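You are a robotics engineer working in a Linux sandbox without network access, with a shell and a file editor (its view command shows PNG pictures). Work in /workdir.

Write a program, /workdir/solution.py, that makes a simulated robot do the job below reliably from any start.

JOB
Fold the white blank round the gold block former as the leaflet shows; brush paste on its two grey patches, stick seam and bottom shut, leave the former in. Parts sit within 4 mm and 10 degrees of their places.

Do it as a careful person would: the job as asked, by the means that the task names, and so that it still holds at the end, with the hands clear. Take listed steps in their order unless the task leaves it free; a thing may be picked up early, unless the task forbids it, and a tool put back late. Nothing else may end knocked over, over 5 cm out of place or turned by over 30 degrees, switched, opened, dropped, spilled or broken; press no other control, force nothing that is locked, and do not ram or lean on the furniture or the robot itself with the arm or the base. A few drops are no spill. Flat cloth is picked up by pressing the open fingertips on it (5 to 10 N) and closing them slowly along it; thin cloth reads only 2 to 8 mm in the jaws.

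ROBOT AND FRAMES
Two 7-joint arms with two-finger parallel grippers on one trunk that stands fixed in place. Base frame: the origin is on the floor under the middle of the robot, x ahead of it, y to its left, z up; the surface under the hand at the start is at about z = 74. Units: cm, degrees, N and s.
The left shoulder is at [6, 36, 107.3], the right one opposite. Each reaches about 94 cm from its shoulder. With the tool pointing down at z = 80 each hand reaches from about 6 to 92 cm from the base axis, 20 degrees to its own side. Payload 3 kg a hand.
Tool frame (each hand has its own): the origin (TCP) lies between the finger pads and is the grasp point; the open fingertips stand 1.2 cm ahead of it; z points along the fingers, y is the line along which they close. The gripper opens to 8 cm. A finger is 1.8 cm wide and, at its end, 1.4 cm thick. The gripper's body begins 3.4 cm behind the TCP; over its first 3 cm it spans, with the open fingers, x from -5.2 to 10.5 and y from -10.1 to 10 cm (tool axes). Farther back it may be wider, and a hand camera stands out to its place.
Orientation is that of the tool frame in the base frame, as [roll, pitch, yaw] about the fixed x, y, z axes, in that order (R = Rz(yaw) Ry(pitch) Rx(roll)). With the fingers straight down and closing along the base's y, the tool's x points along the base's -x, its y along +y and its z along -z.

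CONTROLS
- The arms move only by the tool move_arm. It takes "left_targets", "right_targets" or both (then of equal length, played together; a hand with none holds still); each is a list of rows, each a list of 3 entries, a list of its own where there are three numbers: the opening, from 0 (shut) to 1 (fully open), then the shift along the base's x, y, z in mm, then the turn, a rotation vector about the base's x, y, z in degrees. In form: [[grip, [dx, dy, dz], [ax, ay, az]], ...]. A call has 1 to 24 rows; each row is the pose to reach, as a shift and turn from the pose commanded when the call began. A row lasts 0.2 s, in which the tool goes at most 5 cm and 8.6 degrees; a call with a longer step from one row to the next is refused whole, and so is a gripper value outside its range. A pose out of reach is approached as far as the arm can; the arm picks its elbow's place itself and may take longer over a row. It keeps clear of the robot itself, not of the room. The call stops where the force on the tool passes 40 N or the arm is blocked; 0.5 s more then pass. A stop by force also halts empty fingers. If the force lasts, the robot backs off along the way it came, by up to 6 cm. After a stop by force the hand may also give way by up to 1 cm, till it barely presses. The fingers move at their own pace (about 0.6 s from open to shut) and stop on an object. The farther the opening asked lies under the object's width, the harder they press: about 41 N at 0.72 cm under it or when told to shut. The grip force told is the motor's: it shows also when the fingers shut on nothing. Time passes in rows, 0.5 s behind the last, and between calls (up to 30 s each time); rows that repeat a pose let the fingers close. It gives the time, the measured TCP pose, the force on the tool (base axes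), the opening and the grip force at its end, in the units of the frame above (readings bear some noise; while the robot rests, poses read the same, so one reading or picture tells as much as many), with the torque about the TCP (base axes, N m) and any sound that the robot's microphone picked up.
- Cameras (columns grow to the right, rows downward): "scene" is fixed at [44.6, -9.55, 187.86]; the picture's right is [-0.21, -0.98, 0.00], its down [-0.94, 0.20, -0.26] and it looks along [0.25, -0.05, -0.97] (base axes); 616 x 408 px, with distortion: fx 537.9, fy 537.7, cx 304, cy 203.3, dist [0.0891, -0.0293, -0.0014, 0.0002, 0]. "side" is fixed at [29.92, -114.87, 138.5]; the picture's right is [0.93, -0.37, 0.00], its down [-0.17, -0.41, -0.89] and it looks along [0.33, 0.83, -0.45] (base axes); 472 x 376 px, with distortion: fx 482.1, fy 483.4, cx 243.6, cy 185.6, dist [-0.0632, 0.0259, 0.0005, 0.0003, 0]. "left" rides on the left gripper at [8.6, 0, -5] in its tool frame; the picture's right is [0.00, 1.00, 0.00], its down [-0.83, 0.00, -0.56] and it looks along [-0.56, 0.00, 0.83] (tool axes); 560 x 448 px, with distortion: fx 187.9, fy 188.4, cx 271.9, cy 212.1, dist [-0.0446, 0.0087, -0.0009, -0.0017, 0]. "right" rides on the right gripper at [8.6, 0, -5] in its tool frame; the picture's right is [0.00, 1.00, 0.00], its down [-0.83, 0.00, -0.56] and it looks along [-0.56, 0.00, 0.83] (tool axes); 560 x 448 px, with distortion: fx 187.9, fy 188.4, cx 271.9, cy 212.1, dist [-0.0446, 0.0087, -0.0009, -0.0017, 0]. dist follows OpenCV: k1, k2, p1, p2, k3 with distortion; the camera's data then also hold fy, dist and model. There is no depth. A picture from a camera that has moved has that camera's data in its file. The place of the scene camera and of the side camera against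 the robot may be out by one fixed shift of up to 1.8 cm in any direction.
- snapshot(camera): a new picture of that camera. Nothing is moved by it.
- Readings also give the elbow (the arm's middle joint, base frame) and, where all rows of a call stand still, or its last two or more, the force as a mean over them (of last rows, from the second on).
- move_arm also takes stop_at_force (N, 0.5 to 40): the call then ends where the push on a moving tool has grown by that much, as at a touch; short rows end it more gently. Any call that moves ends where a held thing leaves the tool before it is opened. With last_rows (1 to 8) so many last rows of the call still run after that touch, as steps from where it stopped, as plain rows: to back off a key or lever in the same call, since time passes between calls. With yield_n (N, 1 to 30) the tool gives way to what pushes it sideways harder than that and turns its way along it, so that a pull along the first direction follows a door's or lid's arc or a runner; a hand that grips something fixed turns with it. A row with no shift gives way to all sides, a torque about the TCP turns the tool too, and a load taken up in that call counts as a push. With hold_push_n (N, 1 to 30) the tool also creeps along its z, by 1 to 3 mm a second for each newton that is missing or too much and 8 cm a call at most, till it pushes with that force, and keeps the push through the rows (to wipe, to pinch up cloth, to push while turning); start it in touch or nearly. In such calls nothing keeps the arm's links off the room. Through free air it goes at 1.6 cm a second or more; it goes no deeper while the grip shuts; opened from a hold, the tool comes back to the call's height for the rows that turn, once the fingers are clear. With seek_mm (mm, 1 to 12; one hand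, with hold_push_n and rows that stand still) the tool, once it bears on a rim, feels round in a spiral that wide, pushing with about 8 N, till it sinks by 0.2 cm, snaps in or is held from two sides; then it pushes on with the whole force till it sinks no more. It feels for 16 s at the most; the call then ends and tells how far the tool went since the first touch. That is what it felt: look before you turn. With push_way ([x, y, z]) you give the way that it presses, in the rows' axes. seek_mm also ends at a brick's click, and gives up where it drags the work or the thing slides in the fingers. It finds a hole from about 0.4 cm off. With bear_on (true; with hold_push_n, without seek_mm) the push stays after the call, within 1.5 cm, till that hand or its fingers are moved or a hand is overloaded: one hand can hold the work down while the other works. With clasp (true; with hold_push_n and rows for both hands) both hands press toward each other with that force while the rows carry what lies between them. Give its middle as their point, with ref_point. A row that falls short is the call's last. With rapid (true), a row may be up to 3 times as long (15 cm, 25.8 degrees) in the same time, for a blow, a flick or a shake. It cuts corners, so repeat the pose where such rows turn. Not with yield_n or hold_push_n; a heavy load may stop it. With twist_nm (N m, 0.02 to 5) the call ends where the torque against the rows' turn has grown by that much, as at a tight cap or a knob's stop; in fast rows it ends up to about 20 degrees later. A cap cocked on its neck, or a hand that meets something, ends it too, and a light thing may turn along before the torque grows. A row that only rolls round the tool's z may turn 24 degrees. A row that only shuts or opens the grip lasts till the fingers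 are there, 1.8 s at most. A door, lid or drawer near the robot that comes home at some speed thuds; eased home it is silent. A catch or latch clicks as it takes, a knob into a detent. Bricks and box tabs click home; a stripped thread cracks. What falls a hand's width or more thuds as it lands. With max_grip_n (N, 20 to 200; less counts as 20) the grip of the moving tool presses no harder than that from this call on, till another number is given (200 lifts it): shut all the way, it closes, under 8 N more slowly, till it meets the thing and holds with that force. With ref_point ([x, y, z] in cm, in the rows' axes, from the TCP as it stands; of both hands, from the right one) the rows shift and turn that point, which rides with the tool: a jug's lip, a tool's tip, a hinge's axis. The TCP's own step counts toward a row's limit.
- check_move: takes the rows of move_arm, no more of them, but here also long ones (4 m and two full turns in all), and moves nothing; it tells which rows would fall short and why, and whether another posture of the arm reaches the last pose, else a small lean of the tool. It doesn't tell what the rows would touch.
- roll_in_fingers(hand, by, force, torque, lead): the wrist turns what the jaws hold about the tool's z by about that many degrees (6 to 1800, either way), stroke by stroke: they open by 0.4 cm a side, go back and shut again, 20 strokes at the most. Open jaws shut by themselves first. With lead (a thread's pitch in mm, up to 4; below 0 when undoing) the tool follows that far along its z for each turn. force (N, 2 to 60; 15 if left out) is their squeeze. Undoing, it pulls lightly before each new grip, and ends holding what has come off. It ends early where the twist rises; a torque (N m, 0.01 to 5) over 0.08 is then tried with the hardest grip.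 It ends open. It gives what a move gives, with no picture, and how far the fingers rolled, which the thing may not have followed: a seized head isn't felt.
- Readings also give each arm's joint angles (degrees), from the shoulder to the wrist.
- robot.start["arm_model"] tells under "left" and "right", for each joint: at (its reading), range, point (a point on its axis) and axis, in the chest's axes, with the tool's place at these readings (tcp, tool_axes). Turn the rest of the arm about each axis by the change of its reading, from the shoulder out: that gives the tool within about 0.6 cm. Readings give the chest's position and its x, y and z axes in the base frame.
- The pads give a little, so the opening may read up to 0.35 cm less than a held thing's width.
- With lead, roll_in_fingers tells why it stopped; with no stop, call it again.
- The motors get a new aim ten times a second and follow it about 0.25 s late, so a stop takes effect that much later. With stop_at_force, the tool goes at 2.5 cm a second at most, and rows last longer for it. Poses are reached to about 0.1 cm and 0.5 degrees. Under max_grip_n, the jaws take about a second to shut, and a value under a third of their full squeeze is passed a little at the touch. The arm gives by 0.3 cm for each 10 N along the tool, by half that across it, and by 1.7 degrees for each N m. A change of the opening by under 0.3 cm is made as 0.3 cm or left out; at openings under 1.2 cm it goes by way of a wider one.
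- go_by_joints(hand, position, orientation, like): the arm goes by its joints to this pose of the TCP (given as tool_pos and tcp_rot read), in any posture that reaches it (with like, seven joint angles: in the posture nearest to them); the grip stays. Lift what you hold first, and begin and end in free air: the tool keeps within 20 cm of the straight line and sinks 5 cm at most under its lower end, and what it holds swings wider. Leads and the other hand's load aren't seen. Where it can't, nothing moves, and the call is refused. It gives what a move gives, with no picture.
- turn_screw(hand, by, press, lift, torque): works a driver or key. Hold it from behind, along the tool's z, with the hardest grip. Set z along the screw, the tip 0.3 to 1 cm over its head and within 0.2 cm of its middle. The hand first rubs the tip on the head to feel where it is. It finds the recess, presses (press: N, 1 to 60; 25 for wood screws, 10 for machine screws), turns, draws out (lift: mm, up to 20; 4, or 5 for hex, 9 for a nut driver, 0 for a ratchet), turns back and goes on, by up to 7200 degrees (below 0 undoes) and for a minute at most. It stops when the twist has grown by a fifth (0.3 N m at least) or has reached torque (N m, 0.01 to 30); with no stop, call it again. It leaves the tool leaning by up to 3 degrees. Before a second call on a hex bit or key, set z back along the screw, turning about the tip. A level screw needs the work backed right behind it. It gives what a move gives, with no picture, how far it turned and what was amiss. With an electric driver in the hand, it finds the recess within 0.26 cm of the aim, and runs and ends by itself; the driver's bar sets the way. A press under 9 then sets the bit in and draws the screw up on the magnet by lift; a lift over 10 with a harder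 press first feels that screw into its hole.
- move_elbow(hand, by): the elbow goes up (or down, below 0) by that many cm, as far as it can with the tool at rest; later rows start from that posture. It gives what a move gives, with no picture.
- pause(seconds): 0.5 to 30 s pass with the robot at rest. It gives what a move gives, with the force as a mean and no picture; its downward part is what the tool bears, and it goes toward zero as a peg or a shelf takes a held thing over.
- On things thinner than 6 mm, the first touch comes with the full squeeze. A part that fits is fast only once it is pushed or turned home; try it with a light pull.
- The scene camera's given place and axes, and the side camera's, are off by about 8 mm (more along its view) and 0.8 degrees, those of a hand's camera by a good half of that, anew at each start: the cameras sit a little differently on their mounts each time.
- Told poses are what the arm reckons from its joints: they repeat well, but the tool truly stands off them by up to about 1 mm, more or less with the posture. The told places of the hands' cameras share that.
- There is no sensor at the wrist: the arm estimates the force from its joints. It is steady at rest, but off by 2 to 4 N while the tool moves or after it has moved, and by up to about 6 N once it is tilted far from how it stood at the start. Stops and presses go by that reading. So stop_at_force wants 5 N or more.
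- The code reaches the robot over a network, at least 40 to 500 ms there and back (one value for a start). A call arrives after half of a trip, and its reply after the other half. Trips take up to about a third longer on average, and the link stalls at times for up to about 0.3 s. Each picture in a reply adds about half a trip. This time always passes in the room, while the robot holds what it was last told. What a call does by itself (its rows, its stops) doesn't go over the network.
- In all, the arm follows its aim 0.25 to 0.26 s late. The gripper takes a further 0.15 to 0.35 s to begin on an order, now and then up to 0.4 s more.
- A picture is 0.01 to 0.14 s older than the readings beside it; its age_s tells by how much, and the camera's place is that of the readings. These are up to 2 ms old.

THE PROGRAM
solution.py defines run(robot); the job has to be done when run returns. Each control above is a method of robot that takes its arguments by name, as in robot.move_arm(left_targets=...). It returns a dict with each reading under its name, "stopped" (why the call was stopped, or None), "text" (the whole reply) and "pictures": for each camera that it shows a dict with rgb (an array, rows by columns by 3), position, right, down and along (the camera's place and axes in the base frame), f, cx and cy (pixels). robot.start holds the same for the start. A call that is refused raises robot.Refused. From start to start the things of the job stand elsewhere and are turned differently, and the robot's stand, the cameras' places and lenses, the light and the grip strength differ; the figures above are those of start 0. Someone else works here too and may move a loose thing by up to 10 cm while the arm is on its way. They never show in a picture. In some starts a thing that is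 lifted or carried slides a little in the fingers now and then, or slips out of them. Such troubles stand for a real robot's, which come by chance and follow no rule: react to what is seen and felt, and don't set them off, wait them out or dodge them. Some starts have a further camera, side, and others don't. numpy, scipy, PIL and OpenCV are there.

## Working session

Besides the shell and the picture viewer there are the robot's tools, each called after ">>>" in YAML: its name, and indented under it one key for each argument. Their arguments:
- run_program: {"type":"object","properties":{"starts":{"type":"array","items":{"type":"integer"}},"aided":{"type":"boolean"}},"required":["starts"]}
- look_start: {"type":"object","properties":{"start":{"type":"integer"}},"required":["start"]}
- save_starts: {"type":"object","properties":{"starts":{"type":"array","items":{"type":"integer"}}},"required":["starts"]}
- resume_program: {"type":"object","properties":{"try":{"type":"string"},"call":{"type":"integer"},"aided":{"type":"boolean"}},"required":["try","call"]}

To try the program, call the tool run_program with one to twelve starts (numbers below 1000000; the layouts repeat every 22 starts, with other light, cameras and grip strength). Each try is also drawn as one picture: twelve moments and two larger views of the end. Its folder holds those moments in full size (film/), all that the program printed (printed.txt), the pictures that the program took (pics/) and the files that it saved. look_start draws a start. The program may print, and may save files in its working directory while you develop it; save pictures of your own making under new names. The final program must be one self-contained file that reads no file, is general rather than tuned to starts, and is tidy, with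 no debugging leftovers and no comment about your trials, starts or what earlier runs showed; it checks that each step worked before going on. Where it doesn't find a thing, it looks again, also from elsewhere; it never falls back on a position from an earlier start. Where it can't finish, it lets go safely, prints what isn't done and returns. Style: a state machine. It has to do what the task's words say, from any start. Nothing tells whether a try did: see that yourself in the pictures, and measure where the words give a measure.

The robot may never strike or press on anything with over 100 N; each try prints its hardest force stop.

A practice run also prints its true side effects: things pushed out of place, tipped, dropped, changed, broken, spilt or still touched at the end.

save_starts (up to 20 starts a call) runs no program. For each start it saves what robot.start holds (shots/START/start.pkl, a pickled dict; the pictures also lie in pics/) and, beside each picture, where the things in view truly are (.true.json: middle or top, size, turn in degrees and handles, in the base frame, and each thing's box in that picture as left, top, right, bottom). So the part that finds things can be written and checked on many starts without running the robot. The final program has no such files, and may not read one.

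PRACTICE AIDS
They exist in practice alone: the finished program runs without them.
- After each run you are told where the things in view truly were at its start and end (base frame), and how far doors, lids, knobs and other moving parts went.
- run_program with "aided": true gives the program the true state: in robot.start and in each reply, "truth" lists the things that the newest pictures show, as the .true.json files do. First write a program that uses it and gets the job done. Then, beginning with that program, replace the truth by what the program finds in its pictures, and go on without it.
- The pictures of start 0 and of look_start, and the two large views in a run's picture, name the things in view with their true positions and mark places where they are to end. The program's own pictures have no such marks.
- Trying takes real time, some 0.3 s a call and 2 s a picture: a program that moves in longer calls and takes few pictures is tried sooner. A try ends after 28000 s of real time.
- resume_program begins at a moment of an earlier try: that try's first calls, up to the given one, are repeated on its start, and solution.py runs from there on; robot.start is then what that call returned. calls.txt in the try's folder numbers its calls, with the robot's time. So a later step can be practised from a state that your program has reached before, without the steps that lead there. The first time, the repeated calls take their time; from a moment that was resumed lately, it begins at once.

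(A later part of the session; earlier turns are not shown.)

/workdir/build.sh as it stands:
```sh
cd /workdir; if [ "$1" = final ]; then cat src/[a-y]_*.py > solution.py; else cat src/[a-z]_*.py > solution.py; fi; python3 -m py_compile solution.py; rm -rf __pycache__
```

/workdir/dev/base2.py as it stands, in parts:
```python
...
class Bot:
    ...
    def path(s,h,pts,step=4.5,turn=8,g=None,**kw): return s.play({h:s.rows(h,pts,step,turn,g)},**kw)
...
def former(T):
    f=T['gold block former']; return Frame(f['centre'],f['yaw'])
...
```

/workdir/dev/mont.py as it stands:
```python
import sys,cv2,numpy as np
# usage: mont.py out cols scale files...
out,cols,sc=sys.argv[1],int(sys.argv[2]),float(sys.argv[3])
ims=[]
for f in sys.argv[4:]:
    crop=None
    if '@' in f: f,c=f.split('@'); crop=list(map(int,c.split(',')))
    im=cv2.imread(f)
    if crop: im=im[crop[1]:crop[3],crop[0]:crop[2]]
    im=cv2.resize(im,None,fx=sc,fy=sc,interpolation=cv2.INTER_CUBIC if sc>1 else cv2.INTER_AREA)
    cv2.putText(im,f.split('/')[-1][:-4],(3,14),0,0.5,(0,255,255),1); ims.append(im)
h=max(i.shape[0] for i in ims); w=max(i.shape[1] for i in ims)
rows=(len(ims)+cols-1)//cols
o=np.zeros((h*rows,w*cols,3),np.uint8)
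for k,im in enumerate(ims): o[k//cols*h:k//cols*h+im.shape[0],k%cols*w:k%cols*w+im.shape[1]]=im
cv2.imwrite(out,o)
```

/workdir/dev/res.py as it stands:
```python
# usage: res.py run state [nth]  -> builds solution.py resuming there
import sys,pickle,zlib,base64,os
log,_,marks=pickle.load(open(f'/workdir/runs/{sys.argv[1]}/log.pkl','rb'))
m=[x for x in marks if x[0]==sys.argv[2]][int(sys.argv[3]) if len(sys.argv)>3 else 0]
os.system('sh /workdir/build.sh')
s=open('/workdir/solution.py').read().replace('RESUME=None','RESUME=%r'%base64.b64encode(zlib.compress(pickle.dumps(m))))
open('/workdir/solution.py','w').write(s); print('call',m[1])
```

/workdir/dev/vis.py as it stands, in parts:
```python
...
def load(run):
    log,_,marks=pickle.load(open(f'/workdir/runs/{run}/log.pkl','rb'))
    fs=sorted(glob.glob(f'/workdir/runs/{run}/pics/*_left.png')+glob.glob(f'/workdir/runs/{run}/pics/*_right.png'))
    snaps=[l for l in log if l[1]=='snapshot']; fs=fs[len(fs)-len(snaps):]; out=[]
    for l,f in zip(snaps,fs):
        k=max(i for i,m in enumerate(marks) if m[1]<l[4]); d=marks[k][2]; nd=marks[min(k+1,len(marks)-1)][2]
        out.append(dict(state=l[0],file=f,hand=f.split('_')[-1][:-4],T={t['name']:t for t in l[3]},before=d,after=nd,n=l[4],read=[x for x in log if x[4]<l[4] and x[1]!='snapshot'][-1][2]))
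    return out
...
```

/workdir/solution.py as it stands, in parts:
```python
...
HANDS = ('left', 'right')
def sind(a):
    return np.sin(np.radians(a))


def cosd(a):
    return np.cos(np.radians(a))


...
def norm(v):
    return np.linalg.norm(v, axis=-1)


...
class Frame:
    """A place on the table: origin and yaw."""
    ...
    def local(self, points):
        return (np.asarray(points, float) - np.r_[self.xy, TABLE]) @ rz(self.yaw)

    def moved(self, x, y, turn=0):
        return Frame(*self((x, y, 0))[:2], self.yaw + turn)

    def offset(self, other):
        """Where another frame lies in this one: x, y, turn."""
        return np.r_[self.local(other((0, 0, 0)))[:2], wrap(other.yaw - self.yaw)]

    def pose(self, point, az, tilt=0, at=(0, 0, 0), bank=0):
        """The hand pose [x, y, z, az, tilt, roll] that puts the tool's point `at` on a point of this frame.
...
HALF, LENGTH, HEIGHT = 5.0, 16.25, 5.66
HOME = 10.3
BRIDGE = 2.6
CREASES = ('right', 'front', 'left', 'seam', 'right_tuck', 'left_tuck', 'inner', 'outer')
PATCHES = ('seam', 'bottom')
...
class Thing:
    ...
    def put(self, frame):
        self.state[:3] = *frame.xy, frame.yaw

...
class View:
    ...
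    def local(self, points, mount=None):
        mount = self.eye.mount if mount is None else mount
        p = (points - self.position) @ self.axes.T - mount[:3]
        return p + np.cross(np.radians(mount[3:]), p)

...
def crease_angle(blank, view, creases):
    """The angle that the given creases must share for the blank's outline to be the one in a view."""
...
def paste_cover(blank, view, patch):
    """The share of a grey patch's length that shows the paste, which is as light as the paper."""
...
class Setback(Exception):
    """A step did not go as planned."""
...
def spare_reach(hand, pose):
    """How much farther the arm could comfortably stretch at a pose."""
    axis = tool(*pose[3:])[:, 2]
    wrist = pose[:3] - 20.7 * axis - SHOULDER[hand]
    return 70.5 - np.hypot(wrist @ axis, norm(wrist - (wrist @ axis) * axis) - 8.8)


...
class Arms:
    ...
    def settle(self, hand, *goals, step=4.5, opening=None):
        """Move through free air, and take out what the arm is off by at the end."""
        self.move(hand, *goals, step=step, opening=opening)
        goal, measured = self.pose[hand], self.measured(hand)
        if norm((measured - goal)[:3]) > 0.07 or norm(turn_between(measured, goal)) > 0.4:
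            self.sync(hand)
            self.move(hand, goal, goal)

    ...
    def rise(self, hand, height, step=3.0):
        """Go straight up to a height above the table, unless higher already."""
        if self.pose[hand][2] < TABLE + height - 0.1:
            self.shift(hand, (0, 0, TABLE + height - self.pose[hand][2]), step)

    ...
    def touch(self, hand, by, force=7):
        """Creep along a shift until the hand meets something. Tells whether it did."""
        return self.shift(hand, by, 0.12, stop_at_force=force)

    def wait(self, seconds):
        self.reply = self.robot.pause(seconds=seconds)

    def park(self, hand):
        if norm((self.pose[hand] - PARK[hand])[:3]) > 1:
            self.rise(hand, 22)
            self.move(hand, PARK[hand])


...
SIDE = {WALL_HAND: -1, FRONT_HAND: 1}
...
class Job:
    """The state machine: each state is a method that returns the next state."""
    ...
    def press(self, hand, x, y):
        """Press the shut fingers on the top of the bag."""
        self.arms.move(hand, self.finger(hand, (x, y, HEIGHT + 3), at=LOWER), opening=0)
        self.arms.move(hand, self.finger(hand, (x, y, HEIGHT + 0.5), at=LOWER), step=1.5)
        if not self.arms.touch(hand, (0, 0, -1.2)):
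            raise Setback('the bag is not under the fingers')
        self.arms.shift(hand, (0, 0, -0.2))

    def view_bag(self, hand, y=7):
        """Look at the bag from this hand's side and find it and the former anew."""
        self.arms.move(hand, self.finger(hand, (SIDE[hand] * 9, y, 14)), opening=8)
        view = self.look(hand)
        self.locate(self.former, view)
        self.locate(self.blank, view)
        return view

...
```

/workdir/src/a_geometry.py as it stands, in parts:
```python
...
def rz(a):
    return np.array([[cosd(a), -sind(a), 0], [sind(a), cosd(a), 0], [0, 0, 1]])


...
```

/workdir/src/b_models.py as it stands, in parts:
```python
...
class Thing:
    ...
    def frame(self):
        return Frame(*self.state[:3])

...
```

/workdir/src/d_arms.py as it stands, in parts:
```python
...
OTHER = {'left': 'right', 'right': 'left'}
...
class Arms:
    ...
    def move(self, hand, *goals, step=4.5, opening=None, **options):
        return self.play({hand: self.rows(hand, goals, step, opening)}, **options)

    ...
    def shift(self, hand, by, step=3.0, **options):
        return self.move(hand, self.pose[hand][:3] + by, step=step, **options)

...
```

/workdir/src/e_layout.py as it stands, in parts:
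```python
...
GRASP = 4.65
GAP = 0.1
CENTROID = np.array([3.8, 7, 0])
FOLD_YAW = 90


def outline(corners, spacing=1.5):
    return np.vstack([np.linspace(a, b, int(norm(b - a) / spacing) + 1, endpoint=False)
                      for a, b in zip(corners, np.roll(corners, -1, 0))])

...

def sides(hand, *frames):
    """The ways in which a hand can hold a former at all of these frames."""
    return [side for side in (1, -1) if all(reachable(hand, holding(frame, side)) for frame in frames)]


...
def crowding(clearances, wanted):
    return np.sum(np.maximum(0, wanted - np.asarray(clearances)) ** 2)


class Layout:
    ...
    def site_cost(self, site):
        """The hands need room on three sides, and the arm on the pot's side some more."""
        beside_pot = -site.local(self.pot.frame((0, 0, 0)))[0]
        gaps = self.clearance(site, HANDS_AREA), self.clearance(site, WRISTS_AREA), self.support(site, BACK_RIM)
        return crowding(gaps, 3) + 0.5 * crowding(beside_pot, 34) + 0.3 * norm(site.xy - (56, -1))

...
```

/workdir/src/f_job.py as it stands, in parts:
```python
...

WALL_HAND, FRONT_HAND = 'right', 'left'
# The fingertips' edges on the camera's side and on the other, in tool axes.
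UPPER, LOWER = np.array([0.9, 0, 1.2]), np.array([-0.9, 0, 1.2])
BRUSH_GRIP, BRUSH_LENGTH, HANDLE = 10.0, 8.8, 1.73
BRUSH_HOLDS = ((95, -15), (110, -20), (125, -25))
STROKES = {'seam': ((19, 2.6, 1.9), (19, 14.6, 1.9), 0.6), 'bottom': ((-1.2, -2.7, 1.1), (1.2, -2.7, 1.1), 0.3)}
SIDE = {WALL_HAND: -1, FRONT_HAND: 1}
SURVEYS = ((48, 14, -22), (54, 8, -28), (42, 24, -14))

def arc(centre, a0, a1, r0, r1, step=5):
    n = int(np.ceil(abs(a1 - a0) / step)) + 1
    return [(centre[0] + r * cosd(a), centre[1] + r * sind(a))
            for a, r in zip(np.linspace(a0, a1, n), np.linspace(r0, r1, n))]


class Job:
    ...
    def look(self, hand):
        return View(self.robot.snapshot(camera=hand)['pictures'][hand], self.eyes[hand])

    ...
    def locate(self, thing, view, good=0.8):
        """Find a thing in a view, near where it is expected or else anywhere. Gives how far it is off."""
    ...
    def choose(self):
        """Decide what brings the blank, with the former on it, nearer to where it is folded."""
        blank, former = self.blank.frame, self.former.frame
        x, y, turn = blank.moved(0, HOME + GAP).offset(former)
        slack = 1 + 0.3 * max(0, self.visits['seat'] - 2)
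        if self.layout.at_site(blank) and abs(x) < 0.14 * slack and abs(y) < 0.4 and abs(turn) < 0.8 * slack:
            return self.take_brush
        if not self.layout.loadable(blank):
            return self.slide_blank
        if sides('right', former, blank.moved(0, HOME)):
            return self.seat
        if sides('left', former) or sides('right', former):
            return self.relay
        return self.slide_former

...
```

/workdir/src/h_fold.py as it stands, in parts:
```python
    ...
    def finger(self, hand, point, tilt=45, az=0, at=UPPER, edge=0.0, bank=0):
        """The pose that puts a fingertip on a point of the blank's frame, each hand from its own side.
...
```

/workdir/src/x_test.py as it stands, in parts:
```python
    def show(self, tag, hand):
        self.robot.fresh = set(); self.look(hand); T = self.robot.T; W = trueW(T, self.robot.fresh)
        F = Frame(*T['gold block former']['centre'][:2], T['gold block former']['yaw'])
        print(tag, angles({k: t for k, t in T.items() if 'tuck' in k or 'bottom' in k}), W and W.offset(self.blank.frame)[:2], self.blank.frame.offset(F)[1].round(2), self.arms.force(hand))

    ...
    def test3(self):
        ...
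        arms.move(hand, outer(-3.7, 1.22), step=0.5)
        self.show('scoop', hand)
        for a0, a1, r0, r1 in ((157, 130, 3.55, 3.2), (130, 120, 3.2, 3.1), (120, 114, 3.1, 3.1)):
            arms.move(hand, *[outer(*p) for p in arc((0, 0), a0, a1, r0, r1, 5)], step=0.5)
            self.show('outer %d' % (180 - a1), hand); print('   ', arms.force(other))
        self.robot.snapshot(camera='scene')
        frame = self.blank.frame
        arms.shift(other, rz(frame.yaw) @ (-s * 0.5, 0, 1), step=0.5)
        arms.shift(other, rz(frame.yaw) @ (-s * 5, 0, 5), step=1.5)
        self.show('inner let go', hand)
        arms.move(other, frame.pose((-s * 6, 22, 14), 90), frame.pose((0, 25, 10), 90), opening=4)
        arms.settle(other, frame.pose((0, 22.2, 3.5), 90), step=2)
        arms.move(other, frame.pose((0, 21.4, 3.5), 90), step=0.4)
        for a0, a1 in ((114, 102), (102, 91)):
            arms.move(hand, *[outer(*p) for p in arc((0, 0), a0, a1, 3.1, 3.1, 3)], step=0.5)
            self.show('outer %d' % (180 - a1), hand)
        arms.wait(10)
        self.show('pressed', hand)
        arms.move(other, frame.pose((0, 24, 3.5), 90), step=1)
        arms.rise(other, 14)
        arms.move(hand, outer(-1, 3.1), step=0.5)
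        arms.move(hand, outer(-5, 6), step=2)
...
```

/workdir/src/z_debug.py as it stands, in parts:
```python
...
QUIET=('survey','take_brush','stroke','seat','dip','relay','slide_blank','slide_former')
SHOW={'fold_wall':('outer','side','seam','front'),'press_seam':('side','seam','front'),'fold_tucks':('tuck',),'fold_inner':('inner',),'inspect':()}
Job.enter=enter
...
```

>>> resume_program:
  try: "034_start6"
  call: 189
  aided: true

```text
start 6: the program ran to its end; ended at 392 s after 34 calls; force stops 0; side effects: none; picture: runs/035_start6/film.png
truly, at the start (base frame, cm): white bag blank middle [67.8, -21.5, 74.0], turned -91.0 degrees; gold block former middle [62.0, 8.7, 76.6], turned -32.0 degrees; white bag blank inner bottom flap middle [57.7, -36.7, 76.0], turned to 21.5 degrees (shut 90.0, open 0.0); white bag blank right tuck middle [58.4, -29.0, 74.8], turned to 24.0 degrees (shut 90.0, open 0.0); white bag blank outer bottom flap middle [57.9, -21.3, 74.9], turned to 25.5 degrees (shut 90.0, open 0.0); paste pot brush middle [64.0, -46.7, 80.8], turned -66.0 degrees; white bag blank left tuck middle [58.7, -13.7, 75.2], turned to 24.0 degrees (shut 90.0, open 0.0); white bag blank right side middle [67.7, -29.4, 74.2], turned to 3.6 degrees (shut 90.0, open 0.0); white bag blank front middle [67.5, -37.0, 75.4], turned to 8.1 degrees (shut 90.0, open 0.0); white bag blank seam flap middle [68.5, -10.0, 75.9], turned to 22.0 degrees (shut 90.0, open 0.0); paste pot middle [64.0, -46.7, 77.1], turned -66.0 degrees; white bag blank left side middle [68.1, -13.9, 74.6], turned to 11.0 degrees (shut 90.0, open 0.0); blue banded bundle middle [74.5, 31.2, 75.1], turned -90.0 degrees; press board middle [60.8, 39.2, 74.8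], turned -90.0 degrees; wing nut middle [84.6, 28.9, 76.0], turned 0.0 degrees; red banded bundle middle [74.5, 39.2, 75.1], turned -90.0 degrees
truly, at the end (base frame, cm): white bag blank middle [47.9, -0.5, 74.0], turned 92.0 degrees; gold block former middle [45.7, -0.5, 76.7], turned 92.0 degrees; white bag blank left tuck middle [55.9, -3.8, 76.8], turned to 88.7 degrees (shut 90.0, open 0.0); white bag blank inner bottom flap middle [55.9, -0.3, 77.9], turned to 89.0 degrees (shut 90.0, open 0.0); white bag blank outer bottom flap middle [56.1, -0.2, 75.9], turned to 88.9 degrees (shut 90.0, open 0.0); white bag blank seam flap middle [47.5, -4.1, 79.5], turned to 89.7 degrees (shut 90.0, open 0.0); white bag blank left side middle [47.9, -5.4, 76.8], turned to 90.1 degrees (shut 90.0, open 0.0); white bag blank front middle [47.8, -0.4, 79.7], turned to 90.1 degrees (shut 90.0, open 0.0); white bag blank right side middle [47.6, 4.5, 76.9], turned to 90.2 degrees (shut 90.0, open 0.0); leaflet middle [94.5, -19.8, 87.3], turned -103.0 degrees; blue banded bundle middle [74.5, 31.2, 75.1], turned -90.0 degrees; paste pot brush middle [64.1, -46.7, 80.8], turned -65.0 degrees; paste pot middle [64.1, -46.7, 77.1], turned -66.0 degrees; wing nut middle [84.6, 28.9, 76.0], turned 0.0 degrees; press board middle [60.8, 39.2, 74.8], turned -90.0 degrees
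truly, parts that move: white bag blank inner bottom flap turns from 90 (shut) to 0 (open) degrees: 21.5 at the start, 21.5 to 89 on the way, 89 at the end; white bag blank right tuck turns from 90 (shut) to 0 (open) degrees: 24 at the start, 24 to 98.6 on the way, 84.2 at the end; white bag blank outer bottom flap turns from 90 (shut) to 0 (open) degrees: 25.5 at the start, 22.8 to 88.9 on the way, 88.9 at the end; white bag blank left tuck turns from 90 (shut) to 0 (open) degrees: 24 at the start, 24 to 98.5 on the way, 88.7 at the end; white bag blank right side turns from 90 (shut) to 0 (open) degrees: 3.6 at the start, 3.6 to 90.9 on the way, 90.2 at the end; white bag blank front turns from 90 (shut) to 0 (open) degrees: 8.1 at the start, 8.1 to 90.3 on the way, 90.1 at the end; white bag blank seam flap turns from 90 (shut) to 0 (open) degrees: 22 at the start, 22 to 90.5 on the way, 89.7 at the end; white bag blank left side turns from 90 (shut) to 0 (open) degrees: 11 at the start, 11 to 90.4 on the way, 90.1 at the end
hand off ibf=80 lt=84 obf=23 [ 0.12 -0.24] 11.08 [ 0.2 -0.1 -1.7]
near ibf=80 lt=84 obf=23 [ 0.12 -0.24] 11.08 [ 0.4 -0.4 -0.5]
scoop ibf=80 lt=84 obf=23 [ 0.12 -0.24] 11.08 [ 0.7  0.9 -1.2]
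outer 50 ibf=80 lt=84 obf=50 [ 0.12 -0.24] 11.08 [ 1.5  0.8 -1.7]
    [4.8 0.6 1.2]
outer 60 ibf=79 lt=84 obf=57 [ 0.12 -0.24] 11.08 [ 1.8  1.4 -2. ]
    [4.5 0.8 1.8]
outer 66 ibf=79 lt=84 obf=62 [ 0.12 -0.24] 11.08 [ 1.3  0.5 -2.9]
    [4.4 0.7 1.8]
inner let go ibf=74 lt=81 obf=59 [ 0.12 -0.44] 11.38 [ 1.2  0.6 -3.3]
outer 78 ibf=84 lt=86 obf=77 [ 0.02 -0.14] 10.47 [ 1.2  1.9 -1.8]
outer 89 ibf=89 lt=89 obf=89 [ 0.02 -0.14] 10.47 [ 1.5  1.4 -1.7]
pressed ibf=89 lt=89 obf=89 [ 0.02 -0.14] 10.47 [ 1.   1.3 -1.9]
off ibf=89 lt=89 obf=89 [-0.02 -0.14] 10.47 [-0.4  0.2 -2.1]
test3 t=392 err[-0.02 -0.14 -0.62] FinW[ 0.08 10.33  0.  ] f=90 ibf=89 ls=90 lt=89 obf=89 rs=90 sf=90
```

```bash
cd /workdir && ls runs/029_start7 runs/035_start6 runs/035_start6/film; ls runs/034_start6/pics | tr '\n' ' '; python3 - <<'E'
import pickle
for run in ('029_start7','029_start23','029_start24','029_start25'):
    try: log,_,marks=pickle.load(open(f'/workdir/runs/{run}/log.pkl','rb'))
    except Exception as e: print(run,e); continue
    for st,k,r,T,n in log[-12:]:
        if T: print(run,st,n,{t['name'][16:]:t['now'] for t in T if 'now' in t and ('tuck' in t['name'] or 'bottom' in t['name'])})
E
```

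```text
runs/029_start7:
calls.txt
film
film.png
log.pkl
pics
printed.txt
solution.py

runs/035_start6:
calls.txt
film
film.png
log.pkl
pics
printed.txt
solution.py

runs/035_start6/film:
00_274s.png
01_289s.png
02_289s.png
03_305s.png
04_324s.png
05_342s.png
06_342s.png
07_360s.png
08_361s.png
09_386s.png
10_386s.png
11_392s.png
181_right.json 181_right.png 192_right.json 192_right.png 194_right.json 194_right.png 209_left.json 209_left.png 211_left.json 211_left.png 217_left.json 217_left.png 219_left.json 219_left.png 221_left.json 221_left.png 223_left.json 223_left.png 226_left.json 226_left.png 228_left.json 228_left.png 231_right.json 231_right.png 233_right.json 233_right.png 237_right.json 237_right.png 239_right.json 239_right.png 241_right.json 241_right.png 244_right.json 244_right.png 245_scene.json 245_scene.png 248_right.json 248_right.png 254_right.json 254_right.png 256_right.json 256_right.png 261_right.json 261_right.png 266_right.json 266_right.png 029_start7 inspect 206 {'left tuck': 90.0, 'inner bottom flap': 90.6, 'outer bottom flap': 90.8, 'right tuck': 90.0}
029_start23 inspect 186 {'left tuck': 89.7, 'inner bottom flap': 90.3, 'outer bottom flap': 90.7, 'right tuck': 89.7}
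029_start24 inspect 187 {'left tuck': 88.5, 'inner bottom flap': 88.4, 'outer bottom flap': 87.5, 'right tuck': 88.5}
029_start25 inspect 210 {'left tuck': 88.5, 'inner bottom flap': 88.4, 'outer bottom flap': 87.5, 'right tuck': 88.5}
```

```bash
cd /workdir && python3 dev/mont.py /tmp/m.png 3 1.3 runs/034_start6/pics/217_left.png@120,60,440,330 runs/034_start6/pics/221_left.png@120,60,440,330 runs/034_start6/pics/226_left.png@120,60,440,330 runs/034_start6/pics/228_left.png@120,60,440,330 runs/034_start6/pics/244_right.png@120,60,440,330 runs/034_start6/pics/266_right.png@120,60,440,330
```

```text
(no output)
```

View /tmp/m.png

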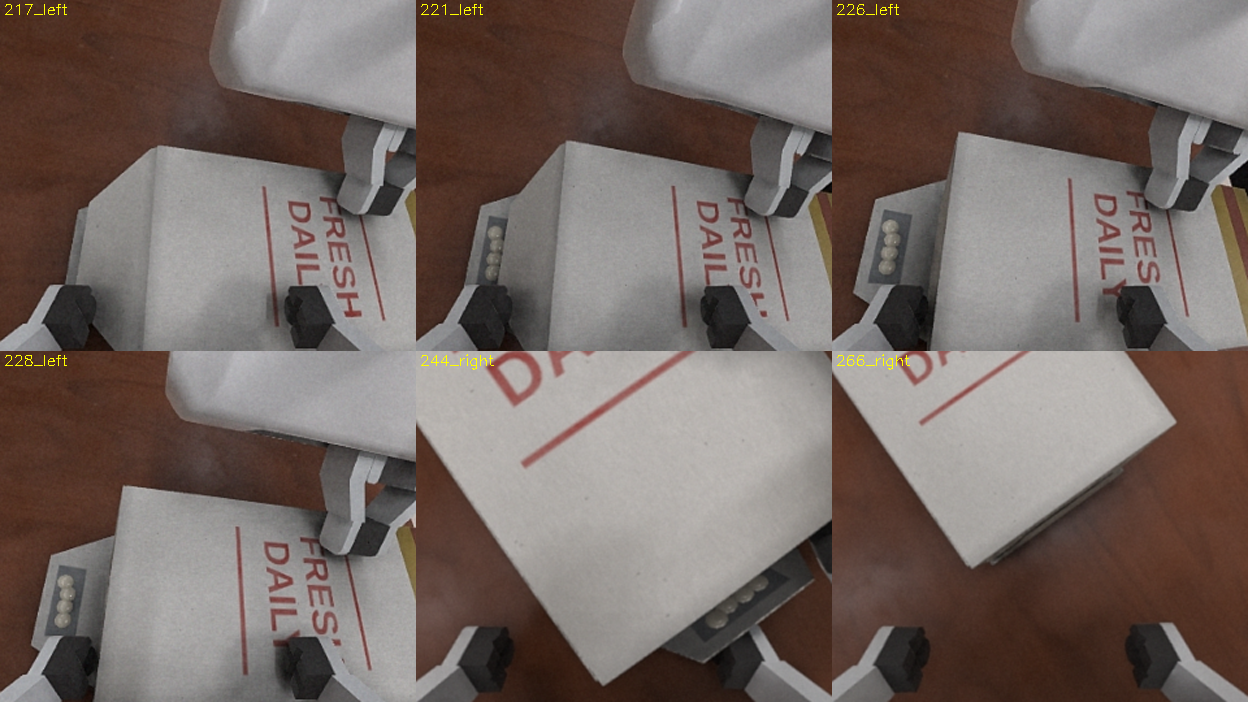

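```bash
cd /workdir && python3 - <<'E'
s=open('src/x_test.py').read()
s=s.replace("self.robot.fresh = set(); self.look(hand); T = self.robot.T;","self.robot.fresh = set(); self.look(hand); self.look(OTHER[hand]); T = {k: self.robot.T[k] for k in self.robot.fresh | {'gold block former'}};")
s=s.replace("""        self.show('inner let go', hand)
""","""        self.show('inner let go', hand)
        arms.move(other, self.finger(other, (9, 3, 7), 55, 0))
        self.show('side', hand)
        arms.move(other, self.finger(other, (9, 8, 12), 55, 0))
""").replace("""        arms.shift(other, rz(frame.yaw) @ (-s * 5, 0, 5), step=1.5)
""","""        self.show('lifted', hand)
        arms.shift(other, rz(frame.yaw) @ (-s * 5, 0, 5), step=1.5)
""")
s+="""        arms.move(hand, self.finger(hand, (s * 16, 8, 14)))
        arms.move(other, self.finger(other, (10, 3, 14)), self.finger(other, (4, -9, 6), 35, 65), self.finger(other, (3, -9, 1.5), 25, 65), opening=8)
        self.show('peek', other)
"""
open('src/x_test.py','w').write(s)
E
python3 dev/res.py 034_start6 test3
```

```text
call 189
```

>>> resume_program:
  try: "034_start6"
  call: 189
  aided: true

```text
start 6: the program ran to its end; ended at 404 s after 53 calls; force stops 0; side effects: none; picture: runs/036_start6/film.png
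truly, at the start (base frame, cm): white bag blank middle [67.8, -21.5, 74.0], turned -91.0 degrees; gold block former middle [62.0, 8.7, 76.6], turned -32.0 degrees; white bag blank inner bottom flap middle [57.7, -36.7, 76.0], turned to 21.5 degrees (shut 90.0, open 0.0); white bag blank right tuck middle [58.4, -29.0, 74.8], turned to 24.0 degrees (shut 90.0, open 0.0); white bag blank outer bottom flap middle [57.9, -21.3, 74.9], turned to 25.5 degrees (shut 90.0, open 0.0); paste pot brush middle [64.0, -46.7, 80.8], turned -66.0 degrees; white bag blank left tuck middle [58.7, -13.7, 75.2], turned to 24.0 degrees (shut 90.0, open 0.0); white bag blank right side middle [67.7, -29.4, 74.2], turned to 3.6 degrees (shut 90.0, open 0.0); white bag blank front middle [67.5, -37.0, 75.4], turned to 8.1 degrees (shut 90.0, open 0.0); white bag blank seam flap middle [68.5, -10.0, 75.9], turned to 22.0 degrees (shut 90.0, open 0.0); paste pot middle [64.0, -46.7, 77.1], turned -66.0 degrees; white bag blank left side middle [68.1, -13.9, 74.6], turned to 11.0 degrees (shut 90.0, open 0.0); blue banded bundle middle [74.5, 31.2, 75.1], turned -90.0 degrees; press board middle [60.8, 39.2, 74.8], turned -90.0 degrees; wing nut middle [84.6, 28.9, 76.0], turned 0.0 degrees; red banded bundle middle [74.5, 39.2, 75.1], turned -90.0 degrees
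truly, at the end (base frame, cm): white bag blank middle [47.9, -0.5, 74.0], turned 91.0 degrees; gold block former middle [45.7, -0.5, 76.7], turned 91.0 degrees; white bag blank right tuck middle [55.7, 3.2, 76.8], turned to 88.8 degrees (shut 90.0, open 0.0); white bag blank outer bottom flap middle [56.1, -0.3, 75.9], turned to 89.0 degrees (shut 90.0, open 0.0); white bag blank inner bottom flap middle [55.9, -0.3, 77.9], turned to 89.0 degrees (shut 90.0, open 0.0); white bag blank left tuck middle [55.9, -3.8, 76.8], turned to 88.8 degrees (shut 90.0, open 0.0); white bag blank seam flap middle [47.5, -4.1, 79.5], turned to 89.7 degrees (shut 90.0, open 0.0); white bag blank left side middle [47.9, -5.4, 76.8], turned to 90.1 degrees (shut 90.0, open 0.0); white bag blank right side middle [47.6, 4.5, 76.9], turned to 90.2 degrees (shut 90.0, open 0.0); white bag blank front middle [47.8, -0.4, 79.7], turned to 90.0 degrees (shut 90.0, open 0.0); blue banded bundle middle [74.5, 31.2, 75.1], turned -90.0 degrees; wing nut middle [84.6, 28.9, 76.0], turned 0.0 degrees; paste pot brush middle [64.1, -46.7, 80.8], turned -65.0 degrees; paste pot middle [64.1, -46.7, 77.1], turned -66.0 degrees; press board middle [60.8, 39.2, 74.8], turned -90.0 degrees; leaflet middle [94.5, -19.8, 87.3], turned -103.0 degrees
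truly, parts that move: white bag blank inner bottom flap turns from 90 (shut) to 0 (open) degrees: 21.5 at the start, 21.5 to 89 on the way, 89 at the end; white bag blank right tuck turns from 90 (shut) to 0 (open) degrees: 24 at the start, 24 to 88.8 on the way, 88.8 at the end; white bag blank outer bottom flap turns from 90 (shut) to 0 (open) degrees: 25.5 at the start, 22.8 to 89 on the way, 89 at the end; white bag blank left tuck turns from 90 (shut) to 0 (open) degrees: 24 at the start, 24 to 88.8 on the way, 88.8 at the end; white bag blank right side turns from 90 (shut) to 0 (open) degrees: 3.6 at the start, 3.6 to 90.7 on the way, 90.2 at the end; white bag blank front turns from 90 (shut) to 0 (open) degrees: 8.1 at the start, 8.1 to 90.3 on the way, 90 at the end; white bag blank seam flap turns from 90 (shut) to 0 (open) degrees: 22 at the start, 22 to 90.3 on the way, 89.7 at the end; white bag blank left side turns from 90 (shut) to 0 (open) degrees: 11 at the start, 11 to 90.4 on the way, 90.1 at the end
hand off ibf=80 lt=84 obf=23 [ 0.12 -0.24] 11.08 [ 0.2 -0.1 -1.7]
near ibf=80 lt=84 obf=23 [ 0.12 -0.24] 11.08 [ 1.   0.2 -1.1]
scoop ibf=80 obf=23 [ 0.12 -0.24] 11.08 [ 1.4  1.9 -1.7]
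outer 50 ibf=80 obf=50 [ 0.12 -0.24] 11.08 [ 1.5  1.4 -1.6]
    [4.9 1.  2.1]
outer 60 ibf=79 obf=57 [ 0.12 -0.24] 11.08 [ 1.4  2.  -1.4]
    [5.1 1.  1.6]
outer 66 ibf=79 obf=61 [ 0.12 -0.24] 11.08 [ 1.   1.4 -2. ]
    [4.9 0.9 1.7]
lifted ibf=74 obf=58 [ 0.02 -0.44] 11.28 [ 1.3  1.6 -2.2]
inner let go ibf=73 obf=58 [ 0.01 -0.54] 11.38 [ 1.1  1.5 -2.3]
side ibf=73 obf=58 [ 0.11 -0.54] 11.38 [ 0.9  1.8 -2.4]
outer 78 ibf=84 obf=76 [ 0.02 -0.14] 10.47 [ 1.3  1.5 -1.4]
outer 89 ibf=89 obf=89 [ 0.02 -0.14] 10.47 [ 1.1  1.  -1.5]
pressed ibf=89 obf=89 [ 0.02 -0.14] 10.47 [ 0.8  1.  -1.7]
off ibf=89 lt=89 obf=89 [ 0.12 -0.14] 10.47 [-0.1  1.8 -0.2]
peek ibf=89 lt=89 obf=89 rt=89 [ 0.12 -0.14] 10.47 [ 1.2 -0.9 -1.1]
test3 t=404 err[ 0.12 -0.14  0.38] FinW[ 0.04 10.33  0.  ] f=90 ibf=89 ls=90 lt=89 obf=89 rs=90 rt=89 sf=90
```

```bash
cd /workdir && cat dev/kin.py | head -60; sh build.sh; cat > /tmp/r.py <<'E'
import sys; sys.path.insert(0,'/workdir')
from solution import *
class J: pass
def fin(fr,hand,*a,**k):
    j=J(); j.blank=J(); j.blank.frame=fr; return Job.finger(j,hand,*a,**k)
for name,f in (('tuck',lambda fr,h:fin(fr,h,(SIDE[h]*10,-1.8,8),55,42,edge=5.35)),('tuck0',lambda fr,h:fin(fr,h,(SIDE[h]*6,-1.8,3.1),55,42,edge=5.35)),('scoop',lambda fr,h:fin(fr,h,(SIDE[h],-5.2,1.22),35,55,edge=-4))):
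  for h in HANDS:
    print(name,h)
    for x in (48,52,56,60): print('  ',x,[round(spare_reach(h,f(Frame(x,y,90),h)),1) for y in (-14,-10,-6,-2,2,6,10)])
E
python3 /tmp/r.py | sed 's/np.float64//g'
```

```text
import numpy as np
from scipy.spatial.transform import Rotation as Rot
def rodr(a,t):
    K=np.array([[0,-a[2],a[1]],[a[2],0,-a[0]],[-a[1],a[0],0]])
    return np.eye(3)+np.sin(t)*K+(1-np.cos(t))*K@K
class Chain:
    def __init__(s,start,h):
        m=start['arm_model'][h]; s.at=np.array(m['at']); s.rng=np.array(m['range'])
        o=np.array(start['chest position']); s.pt=np.array(m['point'])+o
        s.ax=np.array(m['axis']); s.ax/=np.linalg.norm(s.ax,axis=1)[:,None]
        s.tcp=np.array(m['tcp'])+o; s.R=Rot.from_matrix(np.array(m['tool_axes']).T).as_matrix()
    def fk(s,q):
        R=np.eye(3); t=np.zeros(3); P=[];A=[]
        for i in range(7):
            P.append(R@s.pt[i]+t); A.append(R@s.ax[i])
            r=rodr(s.ax[i],np.radians(q[i]-s.at[i])); t=R@(s.pt[i]-r@s.pt[i])+t; R=R@r
        return R@s.tcp+t,R@s.R,np.array(P),np.array(A)
    def ik(s,p,R,q0,n=60,null=0.0):
        q=np.array(q0,float); mid=s.rng.mean(1); half=(s.rng[:,1]-s.rng[:,0])/2
        for k in range(n):
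            t,Rt,P,A=s.fk(q)
            e=np.r_[p-t,20*Rot.from_matrix(R@Rt.T).as_rotvec()]
            if np.linalg.norm(e)<0.02 and (not null or k>n*0.7): break
            J=np.vstack([np.cross(A,t-P).T,20*A.T])
            Ji=J.T@np.linalg.inv(J@J.T+0.5*np.eye(6))
            dq=np.degrees(Ji@e)
            if null and k<n*0.7:
                g=-((q-mid)/half)**5*null; dq+=g-Ji@(J@g)
            dq*=min(1,15/np.abs(dq).max()); q=np.clip(q+dq,s.rng[:,0]+1,s.rng[:,1]-1)
        t,Rt,P,A=s.fk(q)
        e=np.r_[p-t,20*Rot.from_matrix(R@Rt.T).as_rotvec()]
        return q,np.linalg.norm(e),np.minimum(q-s.rng[:,0],s.rng[:,1]-q).min()
tuck left
   48 [(10.8), (12.4), (13.7), (14.9), (15.8), (16.4), (16.8)]
   52 [(7.2), (8.7), (10.0), (11.1), (11.9), (12.5), (12.8)]
   56 [(3.6), (5.0), (6.2), (7.2), (8.0), (8.6), (8.9)]
   60 [(-0.1), (1.3), (2.4), (3.4), (4.1), (4.6), (4.9)]
tuck right
   48 [(16.8), (16.8), (16.4), (15.8), (14.9), (13.7), (12.4)]
   52 [(12.9), (12.8), (12.5), (11.9), (11.1), (10.0), (8.7)]
   56 [(9.0), (8.9), (8.6), (8.0), (7.2), (6.2), (5.0)]
   60 [(5.0), (4.9), (4.6), (4.1), (3.4), (2.4), (1.3)]
tuck0 left
   48 [(7.9), (9.7), (11.3), (12.6), (13.8), (14.7), (15.3)]
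   52 [(4.5), (6.2), (7.7), (9.0), (10.0), (10.9), (11.5)]
   56 [(1.0), (2.6), (4.0), (5.3), (6.3), (7.1), (7.6)]
   60 [(-2.5), (-1.0), (0.4), (1.5), (2.5), (3.2), (3.7)]
tuck0 right
   48 [(15.7), (15.3), (14.7), (13.8), (12.6), (11.3), (9.7)]
   52 [(11.8), (11.5), (10.9), (10.0), (9.0), (7.7), (6.2)]
   56 [(7.9), (7.6), (7.1), (6.3), (5.3), (4.0), (2.6)]
   60 [(4.0), (3.7), (3.2), (2.5), (1.5), (0.4), (-1.0)]
scoop left
   48 [(10.2), (12.3), (14.2), (15.9), (17.5), (18.7), (19.8)]
   52 [(6.9), (8.9), (10.7), (12.4), (13.8), (15.0), (16.0)]
   56 [(3.5), (5.4), (7.2), (8.7), (10.1), (11.2), (12.1)]
   60 [(0.1), (1.9), (3.6), (5.1), (6.4), (7.4), (8.3)]
scoop right
   48 [(20.6), (19.8), (18.7), (17.5), (15.9), (14.2), (12.3)]
   52 [(16.7), (16.0), (15.0), (13.8), (12.4), (10.7), (8.9)]
   56 [(12.8), (12.1), (11.2), (10.1), (8.7), (7.2), (5.4)]
   60 [(8.9), (8.3), (7.4), (6.4), (5.1), (3.6), (1.9)]
```

```bash
cd /workdir && mv src/x_test.py bak/x_test_nogap.py && python3 - <<'E'
import re
p='src/e_layout.py'; s=open(p).read()
s=s.replace("GAP = 0.1\n","SEAT = HOME + 0.15\n")
s=s.replace('''FOLD_YAW = 90
''','''FOLD_YAW = 90
WALL_HAND, FRONT_HAND = 'right', 'left'
SIDE = {WALL_HAND: -1, FRONT_HAND: 1}
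# The fingertips' edges on the camera's side and on the other, in tool axes.
UPPER, LOWER = np.array([0.9, 0, 1.2]), np.array([-0.9, 0, 1.2])
''')
s=s.replace('''def sides(hand, *frames):''','''def finger(frame, hand, point, tilt=45, az=0, at=UPPER, edge=0.0, bank=0):
    """The pose that puts a fingertip on a point of the blank's frame, each hand from its own side.

    az turns the hand to come from the bag's bottom; edge is how far the touching point lies
    from the tool's middle, along the jaws' line toward the open end.
    """
    if hand == WALL_HAND:
        return frame.pose(point, az, tilt, at + [0, -edge, 0], bank)
    return frame.pose(point, 180 - az, tilt, at + [0, edge, 0], bank)


def tucking(frame, hand, x, y, z=3.1, tilt=55):
    """The pose that brings one finger of the open hand to the tuck on its side."""
    return finger(frame, hand, (SIDE[hand] * x, y, z), tilt, 42, edge=5.35)


def sides(hand, *frames):''')
s=s.replace('''        return crowding(gaps, 3) + 0.5 * crowding(beside_pot, 34) + 0.3 * norm(site.xy - (56, -1))''','''        spare = [spare_reach(hand, tucking(site, hand, 4, -1)) for hand in HANDS]
        return crowding(gaps, 3) + 4 * crowding(spare, 3) + 0.5 * crowding(beside_pot, 34) + 0.3 * norm(site.xy - (56, -1))''')
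open(p,'w').write(s)
p='src/f_job.py'; s=open(p).read()
s=s.replace('''WALL_HAND, FRONT_HAND = 'right', 'left'
# The fingertips' edges on the camera's side and on the other, in tool axes.
UPPER, LOWER = np.array([0.9, 0, 1.2]), np.array([-0.9, 0, 1.2])
''','').replace("SIDE = {WALL_HAND: -1, FRONT_HAND: 1}\n","").replace("HOME + GAP","SEAT").replace("abs(y) < 0.4 and","abs(y) < 0.25 * slack and")
open(p,'w').write(s)
E
cat > src/h_fold.py <<'E'

    # ------------------------------------------------------------ the tube

    def finger(self, hand, *where, **how):
        return finger(self.blank.frame, hand, *where, **how)

    def press(self, hand, x, y):
        """Press the shut fingers on the top of the bag."""
        self.arms.move(hand, self.finger(hand, (x, y, HEIGHT + 3), at=LOWER), opening=0)
        self.arms.move(hand, self.finger(hand, (x, y, HEIGHT + 0.5), at=LOWER), step=1.5)
        if not self.arms.touch(hand, (0, 0, -1.2)):
            raise Setback('the bag is not under the fingers')
        self.arms.shift(hand, (0, 0, -0.2))

    def ease_off(self, hand):
        self.arms.shift(hand, (0, 0, 1.5), step=0.5)

    def view_bag(self, hand, y=7):
        """Look at the bag from this hand's side and find it and the former anew."""
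        self.arms.move(hand, self.finger(hand, (SIDE[hand] * 9, y, 14)), opening=8)
        view = self.look(hand)
        self.locate(self.former, view)
        self.locate(self.blank, view)
        return view

    def expect(self, angle, *creases):
        for name in creases:
            self.blank.angles[CREASES.index(name)] = self.blank.state[3 + CREASES.index(name)] = angle

    def check_fold(self, view, least, *creases):
        """Make sure that creases stand at an angle or more, and note where they stand."""
        angle = crease_angle(self.blank, view, creases)
        print('   check', creases, angle)
        if angle < least:
            raise Setback(f'the {creases[0]} crease stands at {angle} degrees only')

    def fold_wall(self):
        """Raise the left side and crease the seam flap over the former, which the other hand backs."""
        arms = self.arms
        view = self.view_bag(WALL_HAND)
        print('   paste', [paste_cover(self.blank, view, p) for p in PATCHES])

        def wall(x, z, at=UPPER):
            return self.finger(WALL_HAND, (x, 9, z), at=at)

        def stop(x, z):
            return self.finger(FRONT_HAND, (x, 5.5, z))
        arms.move(WALL_HAND, wall(-16, 10))
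        arms.move(FRONT_HAND, stop(14, 14), stop(7, 6), opening=0)
        arms.settle(FRONT_HAND, stop(5.05, 3.5), step=1)
        arms.settle(WALL_HAND, wall(-15, 1.6), step=2)
        arms.move(WALL_HAND, *[wall(*p) for p in arc((-5, 0), 167.5, 86, 7.36, 7.36)], step=1)
        arms.move(WALL_HAND, wall(-3.6, 7.2), wall(-3.9, 5.9, LOWER), wall(-3.5, 5.5, LOWER), wall(-3.5, 5.25, LOWER),
                  step=0.4)
        arms.wait(10)
        arms.move(WALL_HAND, wall(-4.5, 7, LOWER), wall(-8, 7.5, LOWER), wall(-12, 6), step=1)
        self.check_fold(self.look(WALL_HAND), 40, 'left', 'seam')
        return self.fold_front

    def fold_front(self):
        """Hold the left side up, and bring the right side and the front over onto the seam flap."""
        arms = self.arms

        def front(x, z, at=UPPER):
            return self.finger(FRONT_HAND, (x, 5.5, z), at=at)
        way = arc((-5, 0), 140, 88, 4.9, 4.5)
        way = [self.finger(WALL_HAND, (x, 10.5, z), tilt) for (x, z), tilt in zip(way, np.linspace(45, 65, len(way)))]
        arms.move(WALL_HAND, self.finger(WALL_HAND, (-11, 9, 3.2)), *way, step=1)
        arms.move(FRONT_HAND, front(9, 8), front(23, 8))
        arms.settle(FRONT_HAND, front(22.5, 1.5), step=2)
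        way = (arc((5, 0), 5.8, 30, 14.85, 14.5, 3) + arc((5, 0), 30, 55, 14.5, 13.2, 4)
               + arc((5, 0), 55, 110, 13.2, 12.9, 4))
        arms.move(FRONT_HAND, *[front(*p) for p in way], step=1.2)
        way = arc((5, 5.7), 135, 160, 6.3, 7.4, 4) + arc((5, 5.7), 160, 182, 7.4, 8.3, 2.5)
        arms.move(FRONT_HAND, *[front(*p, LOWER) for p in way], step=1)
        arms.wait(8)
        arms.move(WALL_HAND, self.finger(WALL_HAND, (-14, 9, 7), 60), step=1)
        return self.press_seam

    def press_seam(self):
        arms = self.arms
        for y in (9.5, 13.5):
            self.ease_off(FRONT_HAND)
            self.press(FRONT_HAND, -3.4, y)
            arms.wait(4)
        self.ease_off(FRONT_HAND)
        arms.move(FRONT_HAND, self.finger(FRONT_HAND, (12, 8, 13)))
        self.expect(90, *CREASES[:4])
        self.check_fold(self.view_bag(WALL_HAND), 85, *CREASES[:4])
        return self.fold_tucks

    # ------------------------------------------------------------ the bottom

    def fold_tucks(self):
        """Press each tuck a little past square, so that it stays far enough in for the inner flap to slide over it."""
        arms, frame = self.arms, self.blank.frame
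        angles = np.linspace(20, 105 + 8 * self.visits['fold_tucks'], 13)
        for hand in (WALL_HAND, FRONT_HAND):
            other = OTHER[hand]
            arms.move(hand, self.finger(hand, (SIDE[hand] * 14, 6, 12)), tucking(frame, hand, 10, -1.8, 8), opening=8)
            self.press(other, SIDE[other] * 3, 12)
            arms.settle(hand, tucking(frame, hand, 6, -1.8), step=1.5)
            arms.move(hand, *[tucking(frame, hand, 5 - 1.7 * sind(a), 0.26 - 1.7 * cosd(a)) for a in angles], step=0.5)
            arms.wait(6)
            arms.move(hand, tucking(frame, hand, 3.8, -1.5), tucking(frame, hand, 7, -2.5), step=1)
            arms.move(hand, tucking(frame, hand, 12, -2, 10, 45), step=2)
            if hand == WALL_HAND:
                self.ease_off(other)
                arms.move(other, self.finger(other, (12, 12, 12)))
                arms.move(hand, self.finger(hand, (-12, 10, 12)))
        arms.move(FRONT_HAND, frame.pose((13, -2, 10), 0))
        arms.move(FRONT_HAND, frame.pose((11, -2, 4), 0), step=2)
        self.check_fold(self.look(FRONT_HAND), 46, 'right_tuck', 'left_tuck')
        arms.rise(FRONT_HAND, 12)
        return self.fold_inner

    def fold_inner(self):
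        """Fold the inner flap down and keep it there with one finger, the other one holding the bag down."""
        arms, hand = self.arms, FRONT_HAND

        def inner(x, y, z, top):
            return self.finger(hand, (x, y, z), 55, 0, LOWER, -4, np.degrees(np.arcsin((top - z) / 8)))

        def flap(angle, top=6.2):
            r = np.interp(angle, (66, 88), (2.2, 1.8))
            return inner(2.5 + 0.75 * (2.2 - r), 0.08 - r * cosd(angle), HEIGHT - r * sind(angle), top)
        arms.move(hand, inner(9, -2, 9, 10), inner(2.5, -2, 6.5, 7.5), opening=8)
        arms.settle(hand, flap(5, 6.8), step=1)
        if arms.move(hand, *[flap(a) for a in np.linspace(10, 70, 13)], step=0.3, stop_at_force=7):
            raise Setback('the inner flap catches on the tucks')
        arms.move(hand, flap(76), flap(82), flap(88), flap(88, HEIGHT - 0.2), step=0.3)
        self.ease_off(WALL_HAND)
        arms.move(WALL_HAND, self.finger(WALL_HAND, (-13, 8, 11)), self.scooping(-6, 8, -8), opening=8)
        self.expect(85, 'right_tuck', 'left_tuck')
        self.check_fold(self.look(WALL_HAND), 0, 'inner')
        return self.fold_outer

    def scooping(self, y, z, x=-1):
        """The pose that brings one finger of the open hand to the outside of the outer flap."""
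        return self.finger(WALL_HAND, (x, y, z), 35, 55, edge=-4)

    def fold_outer(self):
        """Raise the outer flap until it holds the inner one."""
        arms, hand = self.arms, WALL_HAND
        arms.move(hand, self.scooping(-6, 8, -8), self.scooping(-5.5, 4), step=2, opening=8)
        arms.settle(hand, self.scooping(-5.2, 1.22), step=0.6)
        way = [(-3.7, 1.22)] + arc((0, 0), 157, 130, 3.55, 3.2) + arc((0, 0), 130, 113, 3.2, 3.1, 3)
        if arms.move(hand, *[self.scooping(*p) for p in way], step=0.5, stop_at_force=8):
            raise Setback('the outer flap is blocked')
        return self.press_bottom

    def press_bottom(self):
        """Shut the outer flap against the former, which the other hand pushes home from the open end."""
        arms, hand, other, frame = self.arms, WALL_HAND, FRONT_HAND, self.blank.frame
        arms.shift(other, rz(frame.yaw) @ (0.5, 0, 1), step=0.5)
        arms.shift(other, rz(frame.yaw) @ (5, 0, 5), step=1.5)
        arms.move(other, frame.pose((6, 23, 14), 90), frame.pose((0, 25.5, 10), 90), opening=4)
        arms.settle(other, frame.pose((0, 24, 3.5), 90), step=2)
        arms.move(other, frame.pose((0, 21.5, 3.5), 90), step=0.4)
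        arms.move(hand, *[self.scooping(*p) for p in arc((0, 0), 113, 91, 3.1, 3.1, 3)], step=0.5)
        if not arms.touch(other, rz(frame.yaw) @ (0, -1.8, 0)):
            raise Setback('the former does not bear on the bottom')
        print('   push', frame.local(arms.pose[other][:3])[1].round(2))
        arms.shift(other, rz(frame.yaw) @ (0, -0.1, 0))
        arms.wait(10 * self.visits['press_bottom'])
        arms.move(other, frame.pose((0, 24, 3.5), 90), step=1)
        arms.rise(other, 14)
        arms.move(hand, self.scooping(-1, 3.1), step=0.5)
        arms.move(hand, self.scooping(-5, 6), step=2)
        return self.inspect

    def inspect(self):
        arms = self.arms
        arms.park(FRONT_HAND)
        self.expect(90, *CREASES)
        self.former.put(self.blank.frame.moved(0, HOME))
        self.check_fold(self.view_bag(WALL_HAND, 1), 82, 'outer')
        print('   home', self.blank.frame.moved(0, HOME).offset(self.former.frame))
        arms.park(WALL_HAND)
        return None
E
sed -i "s/'fold_inner':('inner',)/'fold_inner':('inner','tuck')/" src/z_debug.py; sh build.sh; grep -n GAP solution.py
```

```text
(no output)
```

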